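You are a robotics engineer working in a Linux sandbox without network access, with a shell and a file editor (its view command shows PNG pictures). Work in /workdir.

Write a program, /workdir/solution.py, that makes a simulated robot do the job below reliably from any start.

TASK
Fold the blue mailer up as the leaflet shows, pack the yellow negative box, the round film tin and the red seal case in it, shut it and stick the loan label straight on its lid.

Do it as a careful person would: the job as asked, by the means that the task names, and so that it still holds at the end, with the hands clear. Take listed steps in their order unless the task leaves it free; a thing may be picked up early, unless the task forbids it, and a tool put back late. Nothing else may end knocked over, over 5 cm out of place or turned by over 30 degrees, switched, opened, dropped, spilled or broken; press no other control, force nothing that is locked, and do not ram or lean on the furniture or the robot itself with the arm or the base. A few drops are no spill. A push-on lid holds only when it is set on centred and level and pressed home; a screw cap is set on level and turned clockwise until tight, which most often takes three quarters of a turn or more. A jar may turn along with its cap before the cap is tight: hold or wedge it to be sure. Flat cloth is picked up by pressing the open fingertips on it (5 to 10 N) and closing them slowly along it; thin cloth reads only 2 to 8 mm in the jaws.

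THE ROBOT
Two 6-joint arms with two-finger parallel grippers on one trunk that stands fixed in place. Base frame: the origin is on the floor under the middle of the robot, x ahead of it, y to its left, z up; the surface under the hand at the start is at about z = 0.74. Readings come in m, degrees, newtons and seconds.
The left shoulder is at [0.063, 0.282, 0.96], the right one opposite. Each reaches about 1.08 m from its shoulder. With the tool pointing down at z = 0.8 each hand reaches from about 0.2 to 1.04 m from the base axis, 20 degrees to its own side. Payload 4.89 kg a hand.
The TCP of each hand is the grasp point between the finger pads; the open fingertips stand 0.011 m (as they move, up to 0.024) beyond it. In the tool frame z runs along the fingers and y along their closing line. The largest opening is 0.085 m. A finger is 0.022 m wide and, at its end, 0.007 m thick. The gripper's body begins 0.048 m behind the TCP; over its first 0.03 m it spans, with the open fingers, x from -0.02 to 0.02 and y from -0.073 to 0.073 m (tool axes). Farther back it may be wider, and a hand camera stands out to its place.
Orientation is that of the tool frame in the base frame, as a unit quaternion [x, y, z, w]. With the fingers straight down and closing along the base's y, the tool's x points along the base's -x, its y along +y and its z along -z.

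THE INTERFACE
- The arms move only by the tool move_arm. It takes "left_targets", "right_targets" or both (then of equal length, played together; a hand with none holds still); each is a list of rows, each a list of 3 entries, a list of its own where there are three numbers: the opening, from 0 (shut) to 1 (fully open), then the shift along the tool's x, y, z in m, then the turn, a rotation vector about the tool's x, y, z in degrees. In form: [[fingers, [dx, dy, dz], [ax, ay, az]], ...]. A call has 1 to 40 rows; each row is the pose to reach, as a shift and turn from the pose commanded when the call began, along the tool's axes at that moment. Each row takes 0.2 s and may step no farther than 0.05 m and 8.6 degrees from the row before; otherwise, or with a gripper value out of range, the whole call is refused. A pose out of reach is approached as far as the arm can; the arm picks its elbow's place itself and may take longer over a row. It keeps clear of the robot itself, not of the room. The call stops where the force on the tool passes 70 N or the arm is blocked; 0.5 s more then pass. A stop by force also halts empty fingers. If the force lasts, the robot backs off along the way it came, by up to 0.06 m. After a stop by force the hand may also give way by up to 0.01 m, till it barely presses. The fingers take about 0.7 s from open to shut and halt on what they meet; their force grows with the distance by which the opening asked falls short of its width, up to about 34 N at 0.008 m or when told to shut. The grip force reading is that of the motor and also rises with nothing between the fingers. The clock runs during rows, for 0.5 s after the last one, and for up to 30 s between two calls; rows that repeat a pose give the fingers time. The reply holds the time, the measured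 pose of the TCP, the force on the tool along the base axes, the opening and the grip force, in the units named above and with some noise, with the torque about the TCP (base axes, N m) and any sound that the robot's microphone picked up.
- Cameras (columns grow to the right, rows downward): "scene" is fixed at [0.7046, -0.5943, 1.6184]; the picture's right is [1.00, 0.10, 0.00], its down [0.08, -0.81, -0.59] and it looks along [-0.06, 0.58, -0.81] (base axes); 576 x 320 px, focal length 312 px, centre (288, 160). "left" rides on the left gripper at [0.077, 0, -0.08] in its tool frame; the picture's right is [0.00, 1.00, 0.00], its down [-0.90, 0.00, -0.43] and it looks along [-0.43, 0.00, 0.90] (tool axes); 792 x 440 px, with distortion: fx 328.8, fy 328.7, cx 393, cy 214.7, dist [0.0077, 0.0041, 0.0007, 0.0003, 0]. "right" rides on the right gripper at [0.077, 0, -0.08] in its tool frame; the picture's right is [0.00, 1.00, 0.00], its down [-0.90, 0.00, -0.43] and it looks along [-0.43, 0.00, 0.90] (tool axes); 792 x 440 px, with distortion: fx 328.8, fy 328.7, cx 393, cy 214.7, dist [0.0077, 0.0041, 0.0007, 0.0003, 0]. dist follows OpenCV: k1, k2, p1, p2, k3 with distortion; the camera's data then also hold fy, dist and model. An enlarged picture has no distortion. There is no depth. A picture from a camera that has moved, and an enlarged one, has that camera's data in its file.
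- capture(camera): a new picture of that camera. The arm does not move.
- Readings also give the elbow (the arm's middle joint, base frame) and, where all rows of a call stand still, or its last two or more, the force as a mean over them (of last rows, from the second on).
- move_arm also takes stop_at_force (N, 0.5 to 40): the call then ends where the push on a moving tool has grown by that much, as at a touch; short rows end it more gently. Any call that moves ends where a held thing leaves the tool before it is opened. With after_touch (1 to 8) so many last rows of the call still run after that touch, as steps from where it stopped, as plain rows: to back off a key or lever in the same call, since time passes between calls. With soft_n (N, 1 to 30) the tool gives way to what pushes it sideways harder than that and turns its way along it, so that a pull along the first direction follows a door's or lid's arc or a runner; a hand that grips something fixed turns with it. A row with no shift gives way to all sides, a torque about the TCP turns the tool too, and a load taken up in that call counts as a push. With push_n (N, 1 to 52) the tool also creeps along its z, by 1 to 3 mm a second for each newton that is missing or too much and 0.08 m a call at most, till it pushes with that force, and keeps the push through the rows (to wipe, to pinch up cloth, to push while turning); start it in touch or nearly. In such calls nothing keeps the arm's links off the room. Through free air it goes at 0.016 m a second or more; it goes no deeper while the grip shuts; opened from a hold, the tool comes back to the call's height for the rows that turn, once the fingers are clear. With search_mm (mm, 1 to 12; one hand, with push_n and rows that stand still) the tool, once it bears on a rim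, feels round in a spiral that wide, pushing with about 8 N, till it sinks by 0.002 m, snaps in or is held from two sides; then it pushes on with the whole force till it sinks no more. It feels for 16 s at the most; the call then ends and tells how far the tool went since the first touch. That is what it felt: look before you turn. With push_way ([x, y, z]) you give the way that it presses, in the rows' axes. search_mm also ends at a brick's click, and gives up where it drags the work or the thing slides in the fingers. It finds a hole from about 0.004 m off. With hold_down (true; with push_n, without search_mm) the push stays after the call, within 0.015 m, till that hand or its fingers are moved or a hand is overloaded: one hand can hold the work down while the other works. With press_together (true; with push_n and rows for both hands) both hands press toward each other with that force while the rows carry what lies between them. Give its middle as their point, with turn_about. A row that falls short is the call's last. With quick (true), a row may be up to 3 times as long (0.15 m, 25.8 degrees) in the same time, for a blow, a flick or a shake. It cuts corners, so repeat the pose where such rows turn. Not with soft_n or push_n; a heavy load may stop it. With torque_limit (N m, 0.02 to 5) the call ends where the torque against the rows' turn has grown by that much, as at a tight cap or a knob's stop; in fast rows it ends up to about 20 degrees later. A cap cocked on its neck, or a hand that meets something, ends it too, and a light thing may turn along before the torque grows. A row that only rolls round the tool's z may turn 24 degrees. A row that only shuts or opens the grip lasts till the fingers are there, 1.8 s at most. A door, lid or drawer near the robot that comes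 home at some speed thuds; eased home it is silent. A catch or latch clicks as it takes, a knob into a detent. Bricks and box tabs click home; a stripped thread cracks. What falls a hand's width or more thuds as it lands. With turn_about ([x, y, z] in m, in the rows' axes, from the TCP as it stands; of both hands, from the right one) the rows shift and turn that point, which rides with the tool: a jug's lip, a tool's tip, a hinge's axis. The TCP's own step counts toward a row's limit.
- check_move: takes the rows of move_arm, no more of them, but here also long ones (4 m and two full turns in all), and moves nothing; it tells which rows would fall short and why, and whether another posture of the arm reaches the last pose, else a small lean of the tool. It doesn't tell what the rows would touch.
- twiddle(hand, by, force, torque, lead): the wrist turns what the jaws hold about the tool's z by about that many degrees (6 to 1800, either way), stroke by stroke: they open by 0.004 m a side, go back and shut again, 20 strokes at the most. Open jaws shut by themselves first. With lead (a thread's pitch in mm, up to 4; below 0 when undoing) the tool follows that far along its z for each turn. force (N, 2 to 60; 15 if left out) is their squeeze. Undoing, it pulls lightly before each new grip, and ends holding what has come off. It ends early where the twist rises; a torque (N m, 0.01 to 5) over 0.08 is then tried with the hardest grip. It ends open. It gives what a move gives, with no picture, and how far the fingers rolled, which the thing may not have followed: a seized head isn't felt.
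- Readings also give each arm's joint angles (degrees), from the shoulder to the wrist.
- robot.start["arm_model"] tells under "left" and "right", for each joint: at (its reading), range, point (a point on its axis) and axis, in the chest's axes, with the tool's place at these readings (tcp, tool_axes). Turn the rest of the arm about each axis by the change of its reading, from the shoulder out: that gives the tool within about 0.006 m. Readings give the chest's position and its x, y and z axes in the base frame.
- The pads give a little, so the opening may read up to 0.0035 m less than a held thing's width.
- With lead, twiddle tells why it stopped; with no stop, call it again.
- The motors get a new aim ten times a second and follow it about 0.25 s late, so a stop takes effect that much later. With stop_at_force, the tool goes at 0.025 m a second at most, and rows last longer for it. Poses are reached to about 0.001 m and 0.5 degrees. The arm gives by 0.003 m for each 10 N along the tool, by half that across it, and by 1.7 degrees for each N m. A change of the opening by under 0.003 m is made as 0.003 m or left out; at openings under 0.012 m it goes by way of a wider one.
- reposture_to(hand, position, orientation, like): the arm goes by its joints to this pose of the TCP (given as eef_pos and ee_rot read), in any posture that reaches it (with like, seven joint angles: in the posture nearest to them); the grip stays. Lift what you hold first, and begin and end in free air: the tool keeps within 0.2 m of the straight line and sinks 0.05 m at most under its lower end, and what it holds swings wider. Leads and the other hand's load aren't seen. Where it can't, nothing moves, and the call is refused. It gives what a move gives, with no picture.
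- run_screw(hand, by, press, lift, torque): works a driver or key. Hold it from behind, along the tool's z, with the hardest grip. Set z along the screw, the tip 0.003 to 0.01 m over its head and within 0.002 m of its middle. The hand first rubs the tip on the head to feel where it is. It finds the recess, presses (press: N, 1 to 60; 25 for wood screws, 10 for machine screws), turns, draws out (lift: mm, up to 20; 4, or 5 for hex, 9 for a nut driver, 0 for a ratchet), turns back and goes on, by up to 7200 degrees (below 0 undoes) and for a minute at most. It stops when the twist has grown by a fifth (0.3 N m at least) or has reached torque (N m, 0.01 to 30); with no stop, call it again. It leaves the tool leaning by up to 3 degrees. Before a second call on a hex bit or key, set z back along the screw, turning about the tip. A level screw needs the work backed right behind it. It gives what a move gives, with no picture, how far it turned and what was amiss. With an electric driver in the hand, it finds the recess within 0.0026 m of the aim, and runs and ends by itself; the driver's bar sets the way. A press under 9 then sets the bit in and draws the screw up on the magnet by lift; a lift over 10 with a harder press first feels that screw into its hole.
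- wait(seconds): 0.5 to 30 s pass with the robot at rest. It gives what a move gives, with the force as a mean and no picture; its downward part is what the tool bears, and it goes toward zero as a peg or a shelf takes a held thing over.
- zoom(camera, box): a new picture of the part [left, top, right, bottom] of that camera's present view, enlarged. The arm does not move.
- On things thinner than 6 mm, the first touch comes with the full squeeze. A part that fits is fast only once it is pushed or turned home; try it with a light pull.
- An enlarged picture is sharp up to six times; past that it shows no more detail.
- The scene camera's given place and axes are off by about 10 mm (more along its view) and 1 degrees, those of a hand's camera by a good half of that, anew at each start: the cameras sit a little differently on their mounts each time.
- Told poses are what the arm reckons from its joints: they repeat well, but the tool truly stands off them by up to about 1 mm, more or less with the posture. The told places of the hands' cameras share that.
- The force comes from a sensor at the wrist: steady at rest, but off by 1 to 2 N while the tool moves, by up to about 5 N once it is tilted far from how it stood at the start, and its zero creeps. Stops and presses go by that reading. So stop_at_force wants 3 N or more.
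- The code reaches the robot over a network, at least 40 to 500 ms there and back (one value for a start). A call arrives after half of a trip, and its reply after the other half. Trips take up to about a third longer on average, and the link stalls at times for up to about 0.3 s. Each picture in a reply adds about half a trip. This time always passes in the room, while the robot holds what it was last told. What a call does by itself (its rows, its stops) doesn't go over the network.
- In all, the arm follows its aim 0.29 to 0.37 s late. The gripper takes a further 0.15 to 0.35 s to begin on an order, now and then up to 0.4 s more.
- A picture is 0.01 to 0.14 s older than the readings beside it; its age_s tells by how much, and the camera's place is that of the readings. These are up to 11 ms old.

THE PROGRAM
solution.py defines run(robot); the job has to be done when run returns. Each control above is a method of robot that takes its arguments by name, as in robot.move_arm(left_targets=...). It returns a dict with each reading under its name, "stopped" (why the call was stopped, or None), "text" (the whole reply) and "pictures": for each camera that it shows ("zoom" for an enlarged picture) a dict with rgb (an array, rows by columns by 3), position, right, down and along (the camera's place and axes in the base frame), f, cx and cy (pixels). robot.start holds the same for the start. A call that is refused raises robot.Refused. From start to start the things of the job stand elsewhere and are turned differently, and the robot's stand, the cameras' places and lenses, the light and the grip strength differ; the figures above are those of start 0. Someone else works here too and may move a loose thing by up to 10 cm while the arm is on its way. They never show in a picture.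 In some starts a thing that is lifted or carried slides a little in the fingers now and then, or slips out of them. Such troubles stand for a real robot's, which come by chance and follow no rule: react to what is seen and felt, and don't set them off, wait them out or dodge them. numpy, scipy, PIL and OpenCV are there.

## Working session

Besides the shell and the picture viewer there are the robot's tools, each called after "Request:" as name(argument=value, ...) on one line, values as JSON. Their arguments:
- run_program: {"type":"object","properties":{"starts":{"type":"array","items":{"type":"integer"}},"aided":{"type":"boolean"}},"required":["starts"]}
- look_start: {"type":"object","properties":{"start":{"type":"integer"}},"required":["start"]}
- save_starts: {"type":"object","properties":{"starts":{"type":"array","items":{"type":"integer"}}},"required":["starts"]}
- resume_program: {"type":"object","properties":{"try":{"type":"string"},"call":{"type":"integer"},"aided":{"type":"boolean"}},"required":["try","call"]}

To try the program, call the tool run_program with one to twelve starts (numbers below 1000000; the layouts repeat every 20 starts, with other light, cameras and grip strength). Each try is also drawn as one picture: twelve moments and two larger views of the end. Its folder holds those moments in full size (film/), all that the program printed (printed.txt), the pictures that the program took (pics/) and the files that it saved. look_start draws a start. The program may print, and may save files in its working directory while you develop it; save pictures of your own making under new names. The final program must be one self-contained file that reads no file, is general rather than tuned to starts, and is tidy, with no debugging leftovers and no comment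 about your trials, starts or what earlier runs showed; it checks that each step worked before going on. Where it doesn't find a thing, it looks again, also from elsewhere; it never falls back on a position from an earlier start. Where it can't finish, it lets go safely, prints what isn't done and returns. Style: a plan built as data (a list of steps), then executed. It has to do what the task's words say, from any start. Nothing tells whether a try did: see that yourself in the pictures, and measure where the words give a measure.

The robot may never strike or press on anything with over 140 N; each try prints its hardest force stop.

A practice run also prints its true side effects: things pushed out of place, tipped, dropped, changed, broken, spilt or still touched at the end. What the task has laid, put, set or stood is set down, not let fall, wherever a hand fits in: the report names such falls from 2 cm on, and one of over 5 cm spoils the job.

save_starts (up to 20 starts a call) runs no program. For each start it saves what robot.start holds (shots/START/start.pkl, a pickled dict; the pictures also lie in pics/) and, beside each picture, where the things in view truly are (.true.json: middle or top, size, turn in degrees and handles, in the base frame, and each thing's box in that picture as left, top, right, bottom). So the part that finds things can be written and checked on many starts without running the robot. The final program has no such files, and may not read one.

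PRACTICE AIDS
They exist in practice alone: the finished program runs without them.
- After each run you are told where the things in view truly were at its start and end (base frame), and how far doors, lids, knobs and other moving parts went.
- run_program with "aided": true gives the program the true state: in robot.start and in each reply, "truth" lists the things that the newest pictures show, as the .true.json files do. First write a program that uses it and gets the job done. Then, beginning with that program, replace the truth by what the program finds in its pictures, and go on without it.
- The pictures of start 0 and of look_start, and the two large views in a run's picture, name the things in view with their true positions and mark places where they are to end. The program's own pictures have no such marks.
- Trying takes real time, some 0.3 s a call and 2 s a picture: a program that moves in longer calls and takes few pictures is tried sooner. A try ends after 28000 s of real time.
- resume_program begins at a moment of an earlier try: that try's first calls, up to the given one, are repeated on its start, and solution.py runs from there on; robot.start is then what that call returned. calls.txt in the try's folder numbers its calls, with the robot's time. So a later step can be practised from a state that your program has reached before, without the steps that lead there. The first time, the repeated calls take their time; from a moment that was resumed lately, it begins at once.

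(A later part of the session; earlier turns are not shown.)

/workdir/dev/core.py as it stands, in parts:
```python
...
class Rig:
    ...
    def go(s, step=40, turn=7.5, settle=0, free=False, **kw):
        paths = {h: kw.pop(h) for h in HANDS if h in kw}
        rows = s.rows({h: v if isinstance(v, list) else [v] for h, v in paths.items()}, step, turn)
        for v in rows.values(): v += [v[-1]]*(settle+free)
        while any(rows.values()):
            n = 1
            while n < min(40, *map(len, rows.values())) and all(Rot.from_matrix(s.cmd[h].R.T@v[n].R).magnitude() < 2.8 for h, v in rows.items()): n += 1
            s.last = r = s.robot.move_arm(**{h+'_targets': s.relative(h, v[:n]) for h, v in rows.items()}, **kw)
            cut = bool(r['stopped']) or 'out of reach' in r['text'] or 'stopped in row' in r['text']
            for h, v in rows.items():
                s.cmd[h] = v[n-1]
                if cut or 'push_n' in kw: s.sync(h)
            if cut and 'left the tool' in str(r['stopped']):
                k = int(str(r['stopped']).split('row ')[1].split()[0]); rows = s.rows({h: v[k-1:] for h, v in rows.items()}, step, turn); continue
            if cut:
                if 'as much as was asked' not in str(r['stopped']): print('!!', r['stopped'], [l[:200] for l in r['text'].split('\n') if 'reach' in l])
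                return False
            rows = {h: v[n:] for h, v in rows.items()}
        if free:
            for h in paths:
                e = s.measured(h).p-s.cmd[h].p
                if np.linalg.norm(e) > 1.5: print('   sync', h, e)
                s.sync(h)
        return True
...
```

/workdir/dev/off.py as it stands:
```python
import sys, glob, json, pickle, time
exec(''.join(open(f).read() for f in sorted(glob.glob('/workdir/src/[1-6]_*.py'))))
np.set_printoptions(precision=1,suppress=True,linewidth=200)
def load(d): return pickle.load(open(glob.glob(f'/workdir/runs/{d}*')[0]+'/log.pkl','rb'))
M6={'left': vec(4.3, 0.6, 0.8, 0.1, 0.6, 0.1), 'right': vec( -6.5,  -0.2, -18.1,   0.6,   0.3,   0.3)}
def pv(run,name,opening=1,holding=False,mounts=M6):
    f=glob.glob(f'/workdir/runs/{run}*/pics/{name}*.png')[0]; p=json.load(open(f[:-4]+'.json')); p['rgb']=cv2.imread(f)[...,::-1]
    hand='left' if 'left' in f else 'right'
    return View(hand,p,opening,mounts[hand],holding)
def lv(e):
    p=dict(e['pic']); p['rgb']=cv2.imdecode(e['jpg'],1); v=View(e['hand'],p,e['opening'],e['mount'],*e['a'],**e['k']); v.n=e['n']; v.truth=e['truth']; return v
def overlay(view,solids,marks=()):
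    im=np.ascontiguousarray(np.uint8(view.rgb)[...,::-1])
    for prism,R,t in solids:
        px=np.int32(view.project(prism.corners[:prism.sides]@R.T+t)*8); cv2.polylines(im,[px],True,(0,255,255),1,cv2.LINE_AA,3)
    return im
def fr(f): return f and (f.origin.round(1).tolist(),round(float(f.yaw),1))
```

```bash
cd /workdir; python3 dev/show.py 049_start212 260 463 | cut -c1-250 | sed 's/stopped in row/stop/; s/  */ /g'
```

```text
261 t=535.9 | l aim [ 0.7 372.9 338.4] g85 off [0.2 0.2 0.3] F [-0.7 0.6 0.5] w 85.0 
263 t=538.2 | l aim [ 88.2 368.7 239.3] g85 off [-0. -0.8 -1. ] F [-0.6 1.5 0.2] w 85.0 
265 t=541.0 | l aim [ 87.9 370.5 102.4] g64 off [0.9 0.2 0.8] F [-0.2 1.1 0.2] w 64.4 flap=25 Rwing=0 Lwing=0 Rtop=86 Lback ear=90 Ltop=87 Louter=90 mailer=(-1,0,1,0) box=(88,370,13,-87) tin=(7,366,13,-87) case=(-74,362,13,-87) label=(64,-334,75,90
268 t=542.7 | l aim [ 87.9 370.5 44.4] g64 off [-0.6 0.7 -0.5] F [-0.9 0.6 1. ] w 64.4 
270 t=544.6 | l aim [ 87.9 370.5 14.4] g64 off [-0.5 0.4 -0.6] F [-1.4 0.9 1.2] w 64.4 Linner=92 
272 t=546.8 | l aim [ 88. 368.8 9.9] g39 off [-0.5 0.5 -0.3] F [-1.1 0.8 2.3] w 46.8 
274 t=549.0 | l aim [ 88. 368.8 97.9] g39 off [-0.5 0.3 -0.3] F [-0.1 0.7 -0.9] w 46.8 box=(88,370,101,-87) 
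276 t=554.7 | l aim [ 2. -30. 95.9] g39 off [ 1.1 -0.8 -1.3] F [-0.3 0.2 0.4] w 46.8 lid=-1 front=89 Rinner=94 back=89 Router=90 Rfront ear=90 box=(5,-30,99,1) 
280 t=558.2 | l aim [ 0.7 -30. 94.7] g39 off [0.4 0. 0.2] F [0.2 1. 0.3] w 46.8 box=(2,-29,99,1) 
282 t=559.4 | l aim [ 1.2 -30. 79.9] g39 off [-0.1 0.3 0.5] F [ 0.2 0.4 -0.1] w 46.8 box=(2,-29,84,1) 
284 t=564.1 | l aim [ 1.2 -30. -3.1] g39 off [ 0.3 0.2 10.6] F [-0.2 1. 2.1] w 46.8 box=(2,-29,12,1) stop 21 (left h 
286 t=565.9 | l aim [ 0.5 -29.8 10.7] g55 off [ 0. 0. -0.4] F [-0.2 0.9 1.5] w 55.4 
288 t=568.1 | l aim [ 0.5 -29.8 98.7] g55 off [-0.2 0.1 0.3] F [-0. 0.1 0.3] w 55.4 
290 t=570.6 | l aim [-18.7 248.8 155.9] g39 off [-0.2 -0.2 -0.1] F [0.1 0.4 0.9] w 39.4 
292 t=574.2 | l aim [-20. 175.9 335.2] g85 off [ 1. 1.2 -0. ] F [ 0.2 0.6 -0.4] w 84.6 | r aim [ -20. -175.9 335.2] g85 off [-1. -0.3 -0.1] F [-0. 0.6 -1.1] w 85.0 
295 t=580.4 | l aim [ 3.1 11. 103.8] g0 off [-1. -0.1 -0.3] F [-0.1 1.1 0.5] w 0.0 Lfront ear=90 
297 t=581.9 | l aim [ 3.1 11. 33.8] g0 off [0.2 0.5 0.2] F [-0.1 0.4 0.8] w 0.0 
299 t=583.7 | l aim [ 3.1 11. 10.8] g0 off [0.3 0.6 0.6] F [-0.9 1. 0.5] w 0.0 
301 t=586.5 | l aim [ 3.1 -27. 10.8] g0 off [0.6 0.2 0.5] F [-0.3 -0.3 0.5] w 0.0 Rback ear=90 mailer=(-1,-4,1,1) box=(3,-67,11,4) 
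303 t=590.2 | l aim [-20. 200. 160.] g0 off [-0. 0.5 0.5] F [-0.4 -0.8 0.6] w 0.0 
305 t=593.8 | l aim [-20. 175.9 335.2] g85 off [-0.3 -1.1 -0.2] F [-0.8 0.7 -0.2] w 84.6 | r aim [ -20. -175.9 335.2] g85 off [ 1. 0.7 -0. ] F [-0.5 0.1 -0.8] w 85.0 
308 t=597.6 | l aim [ 2.3 376.6 338.4] g85 off [0.4 0.4 0.8] F [-0. 1. -0.2] w 84.6 
310 t=599.4 | l aim [ 8.9 369.2 239.3] g85 off [ 0.1 -0.1 -0.6] F [-0.4 1. -0.7] w 84.6 
312 t=602.2 | l aim [ 8.8 371. 103.3] g72 off [0.1 0.3 1.1] F [-0.7 0.7 0.7] w 72.2 mailer=(0,0,1,0) box=(3,-63,11,3) tin=(8,370,13,-88) case=(-73,366,13,-88) label=(62,-331,75,89) 
315 t=604.0 | l aim [ 8.8 371. 45.3] g72 off [ 0. -0.4 -0.8] F [-0.7 0.8 0.4] w 72.2 
317 t=605.9 | l aim [ 8.8 371. 15.3] g72 off [ 0. -0.4 -0.9] F [-0.3 0.4 0.8] w 72.2 
319 t=608.1 | l aim [ 8.9 368.9 9.5] g47 off [ 0. -0.3 -0.7] F [-0.8 1.1 0.8] w 55.8 
321 t=610.2 | l aim [ 8.9 368.9 97.5] g47 off [ 0. -0.1 -0.8] F [-0.6 0.9 -0.6] w 55.8 tin=(8,370,101,-88) 
323 t=615.4 | l aim [24.6 30. 95.5] g47 off [-1.2 -0.3 0.2] F [-0.7 0.5 -0.1] w 55.8 tin=(24,31,100,-1) 
327 t=617.6 | l aim [21.2 29.2 95.8] g47 off [ 0.5 0.3 -0.2] F [-0.5 0.3 0.3] w 55.8 tin=(22,30,100,-1) 
329 t=618.8 | l aim [21.6 29.5 80.6] g47 off [ 0.3 -0.1 0.2] F [-0.7 0.6 1. ] w 55.8 tin=(22,30,85,-1) 
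331 t=623.7 | l aim [21.6 29.5 -2.4] g47 off [-0.2 -0.7 9.2] F [-0.5 -0.1 0.4] w 55.8 tin=(22,30,12,-1) stop 21 (left h 
333 t=625.6 | l aim [20.3 28.8 10.4] g63 off [ 0. 0. -0.5] F [-0.8 0.1 0.2] w 62.8 
335 t=627.8 | l aim [20.3 28.8 98.4] g63 off [-0.1 0.1 -0.2] F [-0.7 0.4 0.5] w 62.8 
337 t=630.0 | l aim [ 4.4 249.1 155.5] g47 off [0.9 0.4 0.3] F [ 0.1 -0.4 0.6] w 46.8 
339 t=633.5 | l aim [-20. 175.9 335.2] g85 off [ 0.2 0.1 -0.2] F [-0.2 0.9 0.4] w 84.6 | r aim [ -20. -175.9 335.2] g85 off [ 0.4 0.5 -0.3] F [-0.2 0.9 -1.8] w 85.0 
342 t=639.8 | l aim [ 22.2 -13.5 103.8] g0 off [ 0.6 -1.7 0.9] F [-0.1 0.6 1.1] w 0.0 
344 t=641.4 | l aim [ 22.2 -13.5 33.8] g0 off [0.1 0.5 0.1] F [0.6 0.8 0.9] w 0.0 
346 t=643.2 | l aim [ 22.2 -13.5 10.8] g0 off [0.1 0.6 0.3] F [-0.6 0.4 0.3] w 0.0 
348 t=645.7 | l aim [22.2 20. 10.8] g0 off [ 0.1 0.2 -0. ] F [-0.7 0.5 0.1] w 0.0 tin=(25,64,11,1) 
350 t=649.1 | l aim [-20. 200. 160.] g0 off [-0.1 0.7 0.1] F [-0.6 0.2 -0.4] w 0.0 
352 t=652.6 | l aim [-20. 175.9 335.2] g85 off [ 0.2 -0.3 -0.3] F [-1.8 1.4 0.2] w 85.0 | r aim [ -20. -175.9 335.2] g85 off [-0.5 -0.1 -0.1] F [ 0.2 0. -1.2] w 85.0 
355 t=656.5 | l aim [ 2. 375.9 337.4] g85 off [-1. -0.5 0.9] F [-0.2 -0.1 -0.2] w 85.0 
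357 t=658.7 | l aim [-72.4 365. 238.3] g85 off [ 0.7 1.2 -0.5] F [-0.2 1.7 0.5] w 85.0 
359 t=661.4 | l aim [-72.7 366.7 102.4] g62 off [ 0.2 -0.2 -0.1] F [-1.3 0.1 0.4] w 62.4 
362 t=663.1 | l aim [-72.7 366.7 44.4] g62 off [-0.7 -0.1 -0.5] F [-0.4 1.2 0.8] w 62.4 
364 t=665.1 | l aim [-72.7 366.7 14.4] g62 off [-0.5 -0.3 -0.1] F [-0.4 0.7 0.9] w 62.4 
366 t=667.2 | l aim [-72.6 365.2 10.2] g37 off [-0.4 -0.3 0. ] F [-0.7 0.7 1.2] w 46.0 
368 t=669.4 | l aim [-72.6 365.2 98.2] g37 off [-0.6 -0.6 -0.2] F [-0.4 -0.1 -0.1] w 46.0 case=(-73,365,101,-88) 
370 t=674.8 | l aim [-7.6 2. 96.2] g37 off [-0.5 0.1 -0.7] F [0.3 0.3 0.9] w 46.0 case=(-8,3,98,-1) 
374 t=677.3 | l aim [-7.8 0.9 95.5] g37 off [-0.2 0.7 0.1] F [-0.2 0.3 0.3] w 46.0 
376 t=678.4 | l aim [-8. 1.5 80.6] g37 off [ 0.5 -0.3 0.3] F [0.6 0.5 0.9] w 46.0 case=(-7,2,83,-1) 
378 t=683.2 | l aim [-8. 1.5 -2.4] g37 off [ 1. -0.4 10.7] F [-0.2 -0. 1.8] w 46.0 case=(-7,2,11,-1) stop 20 (left h 
380 t=684.9 | l aim [-7.8 1.2 11.3] g53 off [-0.8 0.4 0.6] F [-0.7 0.5 0.9] w 53.0 
382 t=687.1 | l aim [-7.8 1.2 99.3] g53 off [-0.7 0.5 0.2] F [-0.1 -0. 0.2] w 53.0 
384 t=689.4 | l aim [-27.6 249.4 156.2] g37 off [ 0.3 -0.5 -0.2] F [-0.4 0.4 0.7] w 37.1 
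386 t=693.0 | l aim [-20. 175.9 335.2] g85 off [0.7 0.4 0.1] F [-0.2 1.3 0.4] w 85.0 | r aim [ -20. -175.9 335.2] g85 off [ 0.3 0.6 -0.1] F [-0.2 0.5 -1.5] w 85.0 
389 t=698.8 | r aim [ -0. -235. 200.] g0 off [-0.2 -1.1 0.3] F [-0.6 -0.3 0.4] w 0.0 | l aim [ 26.8 60.1 276.7] g51 off [-0.5 -0.4 0.6] F [-0.8 0.6 1.2] w 51.1 
391 t=700.6 | l aim [ 52.7 36.1 216.2] g51 off [ 0.3 0.4 -0.7] F [-0.7 -0.1 0.6] w 51.1 
392 t=702.3 | l aim [ 54. 35. 213.3] g0 off [-0.2 -0.6 0.5] F [-1. -0.1 2. ] w 2.7 
393 t=704.6 | l aim [ 54. 35. 213.3] g0 off [ 1.4 -0.7 -0.9] F [-0.1 -0.8 19. ] w 3.5 
394 t=707.1 | r aim [ 96.8 -128.5 134. ] g0 off [-0.1 1.3 0.5] F [-0.6 0.5 -2.7] w 0.0 flap=32 lid=-4 
396 t=714.9 | r aim [ 52.7 -56. 135.3] g0 off [-1.1 -0.5 0.1] F [-4.7 -2.7 0.2] w 0.0 Rwing=172 lid=-6 
398 t=719.1 | r aim [ -0. -235. 200.] g0 off [-0.4 -0.1 -0.3] F [-0.2 -0.3 0.4] w 0.0 
399 t=720.0 | l aim [ 54. 35. 213.3] g0 off [-1.3 0. 0.8] F [0.4 0.4 5.2] w 3.1 
400 t=722.5 | l aim [ 52.7 36.1 216.2] g51 off [-1.2 0. 0.8] F [-0.2 0.3 0.6] w 51.5 
401 t=725.0 | l aim [ 23.1 163.5 285.3] g51 off [0. 0.2 0.1] F [-0.1 -0.6 1. ] w 51.1 
402 t=728.5 | l aim [-20. 175.9 335.2] g85 off [-0.3 0.2 0.3] F [-0.4 0.4 0.1] w 85.0 | r aim [ -20. -175.9 335.2] g85 off [-0.3 -0.7 -0.3] F [-0.4 -0.3 -1.6] w 84.6 
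405 t=734.6 | l aim [ -0. 235. 200.] g0 off [ 0.3 -0.2 -0.8] F [-0. 0.9 -0.3] w 0.0 | r aim [ 27.2 -60.1 277.3] g51 off [ 0.2 -0.1 0.3] F [-1.2 0.1 -1. ] w 50.7 
407 t=736.5 | r aim [ 52.1 -36.1 216.4] g51 off [-0.2 0.2 -0.1] F [-1. 0.4 -0.6] w 50.7 
408 t=738.1 | r aim [ 53.3 -35. 213.5] g0 off [ 1. -0.4 0.1] F [-0.7 0.9 -0.8] w 3.1 
409 t=740.4 | r aim [ 53.3 -35. 213.5] g0 off [ 2. -0.3 -1.3] F [ 0.5 -1.6 19.8] w 3.5 
410 t=742.9 | l aim [ 95.2 128.5 133.7] g0 off [-0.2 0.3 0.1] F [-0.5 2.1 0.8] w 0.0 flap=30 Rwing=90 label=(62,-333,75,89) 
412 t=750.7 | l aim [ 51.2 56. 135.4] g0 off [-1.2 0.7 -0.5] F [-4.9 2.4 0.3] w 0.0 Lwing=172 back=91 
414 t=754.9 | l aim [ -0. 235. 200.] g0 off [-0.2 0.2 0. ] F [0.2 1.1 0.3] w 0.0 
415 t=755.9 | r aim [ 53.3 -35. 213.5] g0 off [-1. -0.2 -0.2] F [ 0.3 -0.3 2.5] w 2.7 
416 t=758.1 | r aim [ 52.1 -36.1 216.4] g51 off [-1.4 -0.3 -2.1] F [-1. 0.5 -1.5] w 51.5 
417 t=760.6 | r aim [ 23.6 -163.5 286. ] g51 off [ 0.8 -0.1 -1.2] F [-1.3 1.1 -1.4] w 51.5 
418 t=764.1 | l aim [-20. 175.9 335.2] g85 off [ 1.3 0.4 -0.1] F [-1. 1.4 0.6] w 85.0 | r aim [ -20. -175.9 335.2] g85 off [ 0.2 -0. -0.4] F [ 0.2 0.3 -1.4] w 85.0 
421 t=767.7 | l aim [-20. 174. 148.] g0 off [-0.1 -0.5 -0.1] F [0.6 0.9 0.4] w 0.0 Lwing=90 flap=24 lid=-2 
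424 t=770.0 | l aim [ 10. 114. 74.] g0 off [-0.6 0.1 -0.3] F [-0.6 1.2 1.1] w 0.0 
426 t=772.1 | l aim [ 9.4 114.1 55.7] g0 off [ 0.9 -0.2 8.5] F [0.3 1.5 2. ] w 0.0 stop 7 (left ha 
428 t=774.4 | l aim [ 10.3 113.9 64.2] g0 off [-0.2 -0.5 -1. ] F [-7.4 1.2 30.9] w 0.0 
430 t=779.2 | r aim [ 41.4 30. 242.3] g0 off [-1. 0.2 0.7] F [ 0.2 -0.4 -0.3] w 0.0 
431 t=786.5 | r aim [-38. 30. 133.3] g0 off [-0.5 -0. 0.4] F [-1.2 -0.4 3.2] w 0.0 flap=110 lid=24 
434 t=792.7 | r aim [ 10.2 30. 205.3] g0 off [ 0.8 0.4 -0.7] F [-0.5 -0.8 0.5] w 0.0 
435 t=795.2 | r aim [-29.8 -90. 265.3] g0 off [ 0.6 0.2 -1.1] F [ 0. -0.2 -0.4] w 0.0 
436 t=797.9 | l aim [-20. 174. 148.] g0 off [-0.1 -1.3 2.3] F [-0.2 0.3 -0.2] w 0.0 flap=64 lid=0 
438 t=801.4 | l aim [-20. 175.9 335.2] g85 off [ 0.4 -0.9 0.2] F [0.3 0.6 1.3] w 85.0 | r aim [ -20. -175.9 335.2] g85 off [ 0.9 -0.1 -0.1] F [-0.4 0.5 -1.6] w 85.0 
441 t=805.2 | l aim [-20. 174. 148.] g0 off [0.1 1.3 0.4] F [-0.4 0.7 1.6] w 0.0 back=89 
444 t=807.5 | l aim [ 10. 114. 74.] g0 off [-0.1 -0.5 -0.2] F [-0.3 0.6 0.8] w 0.0 
446 t=809.7 | l aim [ 9.9 113.3 55.8] g0 off [0.6 0. 8.6] F [-0.1 1.2 2. ] w 0.0 stop 8 (left ha 
448 t=812.0 | l aim [ 10.5 113.4 64.4] g0 off [-0. 0.2 -0.9] F [-5.8 2.2 24. ] w 0.0 
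450 t=815.4 | r aim [ 58.9 0. 199. ] g37 off [-0.5 -0. 0.9] F [-0.1 -0. 0.4] w 37.1 
451 t=822.8 | r aim [-33.9 -0. 85.5] g37 off [-1. 0.2 1.4] F [-5.5 -1. 5.6] w 38.6 flap=108 lid=70 
453 t=824.6 | r aim [-48.2 0. 85.3] g55 off [ 0.4 -0. 1. ] F [ 2.4 -0.8 1.7] w 56.6 flap=102 lid=72 
455 t=827.3 | r aim [-54.7 0. 62.5] g60 off [1.3 0.2 2.8] F [ 1.4 -2.4 8. ] w 62.0 flap=89 lid=91 
457 t=829.6 | r aim [-54.7 0. 142.5] g60 off [ 0. -0.1 -0.5] F [-0.9 -0.1 -0.6] w 60.5 back=91 
459 t=832.4 | l aim [-20. 174. 148.] g0 off [-0. -1.4 1.8] F [-0.4 0.6 0.2] w 0.0 
461 t=835.6 | l aim [-20. 175.9 335.2] g85 off [-0.6 -0.5 0.4] F [-0.1 0.7 0.2] w 85.0 | r aim [ -20. -175.9 335.2] g85 off [ 0.3 -0.1 0.1] F [-0.6 0.1 -1.3] w 85.0 
```

```bash
cd /workdir; wc -l src/*.py; cat src/1_geometry.py src/2_rig.py
```

```text
  219 src/1_geometry.py
  144 src/2_rig.py
  353 src/3_sight.py
  203 src/4_job.py
  511 src/5_steps.py
  105 src/6_plan.py
 1535 total
"""Folds the blue mailer, packs three things in it, shuts it and sticks the loan label on its lid.

Lengths are in mm, angles in degrees, forces in N. The mailer's frame has its origin on the table under the middle of
its floor, X toward the lid, Y to the left and Z up. A pose is that of a hand's TCP, with the opening of its fingers.
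"""
import math
import re
from collections import namedtuple
from functools import partial

import cv2
import numpy as np
from scipy.optimize import least_squares
from scipy.spatial.transform import Rotation

# ---------------------------------------------------------------------------------------------------------- geometry

HANDS = ('left', 'right')
TABLE = 740.
FULL_OPENING = 85.
UP = np.array([0., 0., 1.])
DOWN = np.diag([-1., 1., -1.])

Pose = namedtuple('Pose', 'p R g')


class Hitch(Exception):
    """Something did not go as planned; the step may be tried again after a new look."""


def vec(*parts):
    return np.array(parts, float)


def cos(angle):
    return math.cos(math.radians(angle))


def sin(angle):
    return math.sin(math.radians(angle))


def wrap(angle, period=360):
    return (angle + period / 2) % period - period / 2


def turn_y(angle):
    return np.array([[cos(angle), 0, sin(angle)], [0, 1, 0], [-sin(angle), 0, cos(angle)]])


def turn_z(angle):
    return np.array([[cos(angle), -sin(angle), 0], [sin(angle), cos(angle), 0], [0, 0, 1]])


def lean(toward, by, camera=180):
    """The tool pointing down with its camera on the bearing `camera`, then tipped `by` to the bearing `toward`."""
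    return turn_z(toward) @ turn_y(by) @ turn_z(camera - 180 - toward) @ DOWN


def tip_length(g):
    return float(np.interp(g, [0, .25, .5, .75, 1], [23.6, 23.6, 22, 17.6, 10.6]))


def tip_corners(g, sides=(-1, 1)):
    """The corners of the fingertips along the tool's axes, from the point midway between the tips."""
    return np.array([(x, side * (FULL_OPENING / 2 * g + y), z)
                     for x in (-11, 11) for side in sides for y, z in ((0, 0), (4.5, 0), (10, -6))])


def tip_at(point, R, g=0., across=0.):
    """The pose that brings the point between the fingertips, or one `across` along the closing line, to `point`."""
    return Pose(vec(*point) - R @ vec(0, across, tip_length(g)), R, g)


def pad_at(point, R, g, way):
    """The pose that brings the tip of the pad that lies toward `way` to `point`."""
    return tip_at(point, R, g, np.sign(R[:, 1] @ way) * FULL_OPENING / 2 * g)


def against(point, R, normal=UP, g=0.):
    """The pose in which the fingertips just touch, at `point`, a surface with that normal."""
    return tip_at(vec(*point) + normal * (tip_corners(g) @ R.T @ -normal).max(), R, g)


def one_against(point, R, normal, g, way):
    """Like `against`, for the one finger that lies toward `way`."""
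    side = np.sign(R[:, 1] @ way)
    across = side * (FULL_OPENING / 2 * g + 2.25)
    corners = tip_corners(g, [side]) - vec(0, across, 0)
    return tip_at(point + normal * (corners @ R.T @ -normal).max(), R, g, across)


def shifted(pose, by, g=None):
    return Pose(pose.p + by, pose.R, pose.g if g is None else g)


def looking(point, distance, camera=180, slant=0):
    """The pose in which a hand's camera looks at `point` from the bearing `camera`, `slant` off the vertical."""
    R = turn_z(camera - 180) @ DOWN @ turn_y(25.5 - slant)
    return Pose(vec(*point) - R @ (distance * vec(-.43, 0, .903) + vec(77, 0, -80)), R, 1.)


class Frame:
    """A level frame in the room. With `mirror` its Y runs to the right, so that poses serve for either side."""

    def __init__(self, x, y, yaw, z=TABLE, mirror=False):
        self.origin, self.yaw, self.mirror = vec(x, y, z), yaw, mirror
        self.flip = np.diag([1., -1. if mirror else 1., 1.])
        self.R = turn_z(yaw) @ self.flip

    def __call__(self, item):
        """A point, points, a pose or a list of poses, from this frame into the robot's."""
        if isinstance(item, Pose):
            return Pose(self(item.p), self.R @ item.R @ self.flip, item.g)
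        if isinstance(item, list):
            return [self(part) for part in item]
        return self.origin + np.asarray(item) @ self.R.T

    def local(self, item):
        if isinstance(item, Pose):
            return Pose(self.local(item.p), self.R.T @ item.R @ self.flip, item.g)
        return (np.asarray(item) - self.origin) @ self.R


class Prism:
    """A convex outline drawn out from z = 0 to `height`. `bare(a, b)` tells sides that lack the faces' colour."""

    def __init__(self, outline, height, bare=lambda a, b: False):
        start = np.array(outline, float)
        if cv2.contourArea(np.float32(start), oriented=True) < 0:
            start = start[::-1]
        end = np.roll(start, -1, 0)
        lengths = np.linalg.norm(end - start, axis=1)
        along = np.c_[(end - start) / lengths[:, None], 0 * lengths]
        self.sides = len(start)
        self.corners = np.array([(*point, z) for z in (0, height) for point in start])
        self.normals = np.vstack([np.cross(along, UP), -UP, UP])
        self.offsets = np.r_[(self.normals[:-2, :2] * start).sum(1), 0, height]
        self.coloured = np.array([not bare(a, b) for a, b in zip(start, end)] + [True, True])
        marks = [((*(a + (b - a) * (k + .5) / count), z), way)
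                 for a, b, way, count in zip(start, end, along, np.ceil(lengths / 6).astype(int))
                 for k in range(count) for z in (0, height)]
        self.marks, self.tangents = (np.array(part) for part in zip(*marks))


def rectangle(length, width):
    return [(x * length / 2, y * width / 2) for x, y in ((-1, -1), (1, -1), (1, 1), (-1, 1))]


# -------------------------------------------------------------------------------------------------------- the mailer

BOARD = 3.
RIM = 66.
Panel = namedtuple('Panel', 'parent hinge outward outline')


def blank():
    """The panels of the flat mailer; each hangs by a crease on its parent. L and R name those of the two sides."""
    def both(half):
        return half + [(x, -y) for x, y in half[::-1]]

    panels = {
        'floor': Panel(None, None, None, both([(-61.5, 108.3), (61.5, 108.3)])),
        'front': Panel('floor', (-61.5, 0), (-1, 0), both([(-124.3, 104.7), (-61.5, 104.7)])),
        'back': Panel('floor', (61.5, 0), (1, 0), both([(61.5, 104.7), (124.5, 104.7)])),
        'lid': Panel('back', (124.5, 0), (1, 0), both([(124.5, 97.3), (244, 97.3)])),
        'flap': Panel('lid', (244, 0), (1, 0), both([(244, 92.5), (282, 92.5), (295, 86), (300, 73)]))}
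    ear = [(66, 104.7), (66, 159.5), (69, 162.4), (106.5, 162.4), (119.7, 138), (122.4, 104.7)]
    for side, sign in (('L', 1), ('R', -1)):
        for name, parent, outline in (
                ('front ear', 'front', [(-x, y) for x, y in ear]),
                ('back ear', 'back', ear),
                ('outer', 'floor', [(-62.5, 108.3), (-62.5, 171.4), (62.5, 171.4), (62.5, 108.3)]),
                ('top', side + 'outer', [(-58.7, 171.4), (-58.7, 178), (58.7, 178), (58.7, 171.4)]),
                ('inner', side + 'top', [(-58.4, 178), (-55.8, 239.8), (55.8, 239.8), (58.4, 178)]),
                ('wing', 'lid', [(127, 97.3), (129, 109), (139, 123.5), (157, 139), (178, 151), (218, 151), (237, 97.3)])):
            panels[side + name] = Panel(parent, (0, sign * outline[0][1]), (0, sign), [(x, sign * y) for x, y in outline])
    return panels


PANELS = blank()


def panel_prism(name):
    creases = [panel for other, panel in PANELS.items() if panel.parent and name in (other, panel.parent)]

    def cut(a, b):
        return not any(max(abs((end - crease.hinge) @ crease.outward) for end in (a, b)) < .1 for crease in creases)
    return Prism(PANELS[name].outline, BOARD, cut)


PRISMS = {name: panel_prism(name) for name in PANELS}


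def folded(bends, R=np.eye(3), t=np.zeros(3)):
    """Where each panel lies, as (R, t), when the creases are bent by the given angles and the floor lies at (R, t)."""
    places = {'floor': (R, t)}
    for name, (parent, hinge, outward, _) in PANELS.items():
        if parent:
            base, shift = places[parent]
            angle, out, pivot = bends.get(name, 0), vec(*outward, 0), vec(*hinge, BOARD / 2)
            swing = np.outer(UP, out) - np.outer(out, UP)
            turn = np.eye(3) + sin(angle) * swing + (1 - cos(angle)) * swing @ swing
            places[name] = base @ turn, base @ (pivot - turn @ pivot) + shift
    return places


def spot(name, point, bends):
    """Where a point of the flat blank is once it is folded, and the normal of that panel's outer face."""
    R, t = folded(bends)[name]
    return R @ vec(*point) + t, -R[:, 2]


def pushing(name, x, y, R, bends):
    """The pose in which the shut fingers touch a panel's outer face."""
    point, normal = spot(name, (x, y, 0), bends)
    return against(point, R, normal)


# -------------------------------------------------------------------------------------------------------------- arms

class Rig:
    """Both arms. It keeps each hand's aim, so that paths can be given as poses in the robot's frame."""

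    GIVE = 2.3  # N for each mm that an arm gives

    def __init__(self, robot):
        self.robot, self.reply, self.clicked = robot, robot.start, False
        self.aim = {hand: self.measured(hand, min(1., self.width(hand) / FULL_OPENING)) for hand in HANDS}

    def measured(self, hand, g=None):
        return Pose(1000 * vec(*self.reply[hand + '_eef_pos']), Rotation.from_quat(self.reply[hand + '_ee_rot']).as_matrix(),
                    self.aim[hand].g if g is None else g)

    def width(self, hand):
        return 1000 * self.reply[hand + '_width']

    def grip(self, hand):
        return self.reply[hand + '_grasp_force']

    def force(self, hand):
        return vec(*self.reply[hand + '_wrist_force'])

    def rows(self, paths, step):
        """Cuts paths that are played together into rows no longer than `step`; a shorter path waits at its end."""
        rows = {hand: [self.aim[hand]] for hand in paths}
        for k in range(max(map(len, paths.values()))):
            legs = {hand: (rows[hand][-1], path[min(k, len(path) - 1)]) for hand, path in paths.items()}
            spins = {hand: Rotation.from_matrix(a.R.T @ b.R).as_rotvec() for hand, (a, b) in legs.items()}
            count = max(math.ceil(max(np.linalg.norm(b.p - a.p) / step, np.degrees(np.linalg.norm(spins[hand])) / 7.5, .1)
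                                  - 1e-6) for hand, (a, b) in legs.items())
            for hand, (a, b) in legs.items():
                rows[hand] += [Pose(a.p + (b.p - a.p) * t, a.R @ Rotation.from_rotvec(spins[hand] * t).as_matrix(), b.g)
                               for t in np.arange(1, count + 1) / count]
        return {hand: poses[1:] for hand, poses in rows.items()}

    def targets(self, hand, poses):
        origin, axes, _ = self.aim[hand]
        return [[float(g), (axes.T @ (p - origin) / 1000).tolist(), Rotation.from_matrix(axes.T @ R).as_rotvec(True).tolist()]
                for p, R, g in poses]

    def reaches(self, hand, poses):
        return 'fall short' not in self.robot.check_move(**{hand + '_targets': self.targets(hand, poses)})['text']

    def play(self, paths, step=40, settle=0, carrying=False, **options):
        """Moves along the paths; gives None, or why the move was cut short."""
        rows = self.rows({hand: path if isinstance(path, list) else [path] for hand, path in paths.items()}, step)
        rows = {hand: poses + poses[-1:] * settle for hand, poses in rows.items()}
        while any(rows.values()):
            count = 1
            while count < min(40, *map(len, rows.values())) and all(
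                    np.trace(self.aim[hand].R.T @ poses[count].R) > -.85 for hand, poses in rows.items()):
                count += 1
            self.reply = self.robot.move_arm(
                **{hand + '_targets': self.targets(hand, poses[:count]) for hand, poses in rows.items()}, **options)
            text = self.reply['text']
            self.clicked |= 'click' in text
            why = self.reply['stopped'] or next((line for line in text.splitlines() if 'out of reach' in line), None)
            for hand, poses in rows.items():
                self.aim[hand] = self.measured(hand, poses[count - 1].g) if why or 'push_n' in options else poses[count - 1]
            if why and (carrying or 'left the tool' not in why):
                return why
            if why:
                row = int(re.search(r'row (\d+)', why).group(1))
                rows = self.rows({hand: poses[row - 1:] for hand, poses in rows.items()}, step)
            else:
                rows = {hand: poses[count:] for hand, poses in rows.items()}
        return None

    def go(self, paths, limit=None, **how):
        """Moves along the paths, and never pushes harder than `limit`."""
        why = self.play(paths, **how, **({'stop_at_force': limit} if limit else {}))
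        if why:
            raise Hitch(why)

    def glide(self, paths, **how):
        """A move that ends in free air, where the hands stand at their aims."""
        self.go(paths, settle=1, **how)
        for hand in paths:
            self.aim[hand] = self.measured(hand)

    def feel(self, hand, way, step=2, force=4, **how):
        """Moves by `way` at most, till the hand touches something; gives its pose there."""
        why = self.play({hand: shifted(self.aim[hand], way)}, step, stop_at_force=force, **how)
        if not why or 'as much as was asked' not in why:
            raise Hitch(why or 'felt nothing where something should be')
        return self.aim[hand]

    def bear(self, hand, force):
        """Presses down with that force, and keeps it up until the hand is moved."""
        pose = self.aim[hand]
        self.go({hand: pose}, settle=7, push_n=force, push_way=(pose.R.T @ -UP).tolist(), hold_down=True)
        self.aim[hand] = shifted(self.aim[hand], -UP * force / self.GIVE)

    def rise(self, hand, height, step=12, **how):
        self.glide({hand: shifted(self.aim[hand], height * UP)}, step=step, **how)

    def fingers(self, hand, g, **how):
        self.go({hand: self.aim[hand]._replace(g=g)}, settle=3, **how)


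class Work:
    """Work at the mailer. Its poses are written for the right hand, with the left one helping; side 'L' mirrors them."""

    def __init__(self, job, side='R'):
        self.job, self.rig, self.side = job, job.rig, side
        self.hand, self.helper = HANDS if side == 'L' else HANDS[::-1]
        self.frame, self.way_out = job.mailer.frame(mirror=side == 'L'), None

    def bend(self, name):
        bends = self.job.mailer.bends
        return bends[name] if name in bends else bends[self.side + name]

    def paths(self, path, helper):
        return {hand: self.frame(way) for hand, way in ((self.hand, path), (self.helper, helper)) if way is not None}

    def go(self, path=None, helper=None, **how):
        self.rig.go(self.paths(path, helper), **how)

    def glide(self, path=None, helper=None, **how):
        self.rig.glide(self.paths(path, helper), **how)

    def feel(self, way, **how):
        return self.frame.local(self.rig.feel(self.hand, self.frame.R @ way, **how))

    def hold(self, pose, force=30, approach=(-25, 25, 90)):
        """The helper comes down on the mailer at `pose` and holds it there."""
        self.way_out = [shifted(pose, 12 * UP), shifted(pose, vec(*approach))]
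        self.glide(helper=self.way_out[1])
        self.job.confirm(self.helper)
        self.glide(helper=[shifted(pose, vec(*approach) * 20 / approach[2]), shifted(pose, 6 * UP)], step=20)
        self.rig.feel(self.helper, -18 * UP)
        self.rig.bear(self.helper, force)

    def dwell(self, seconds):
        """A crease that is held bent for a while springs back less."""
        if seconds:
            self.job.robot.wait(seconds=seconds)

    def release(self):
        self.glide(helper=self.way_out, step=15)
```

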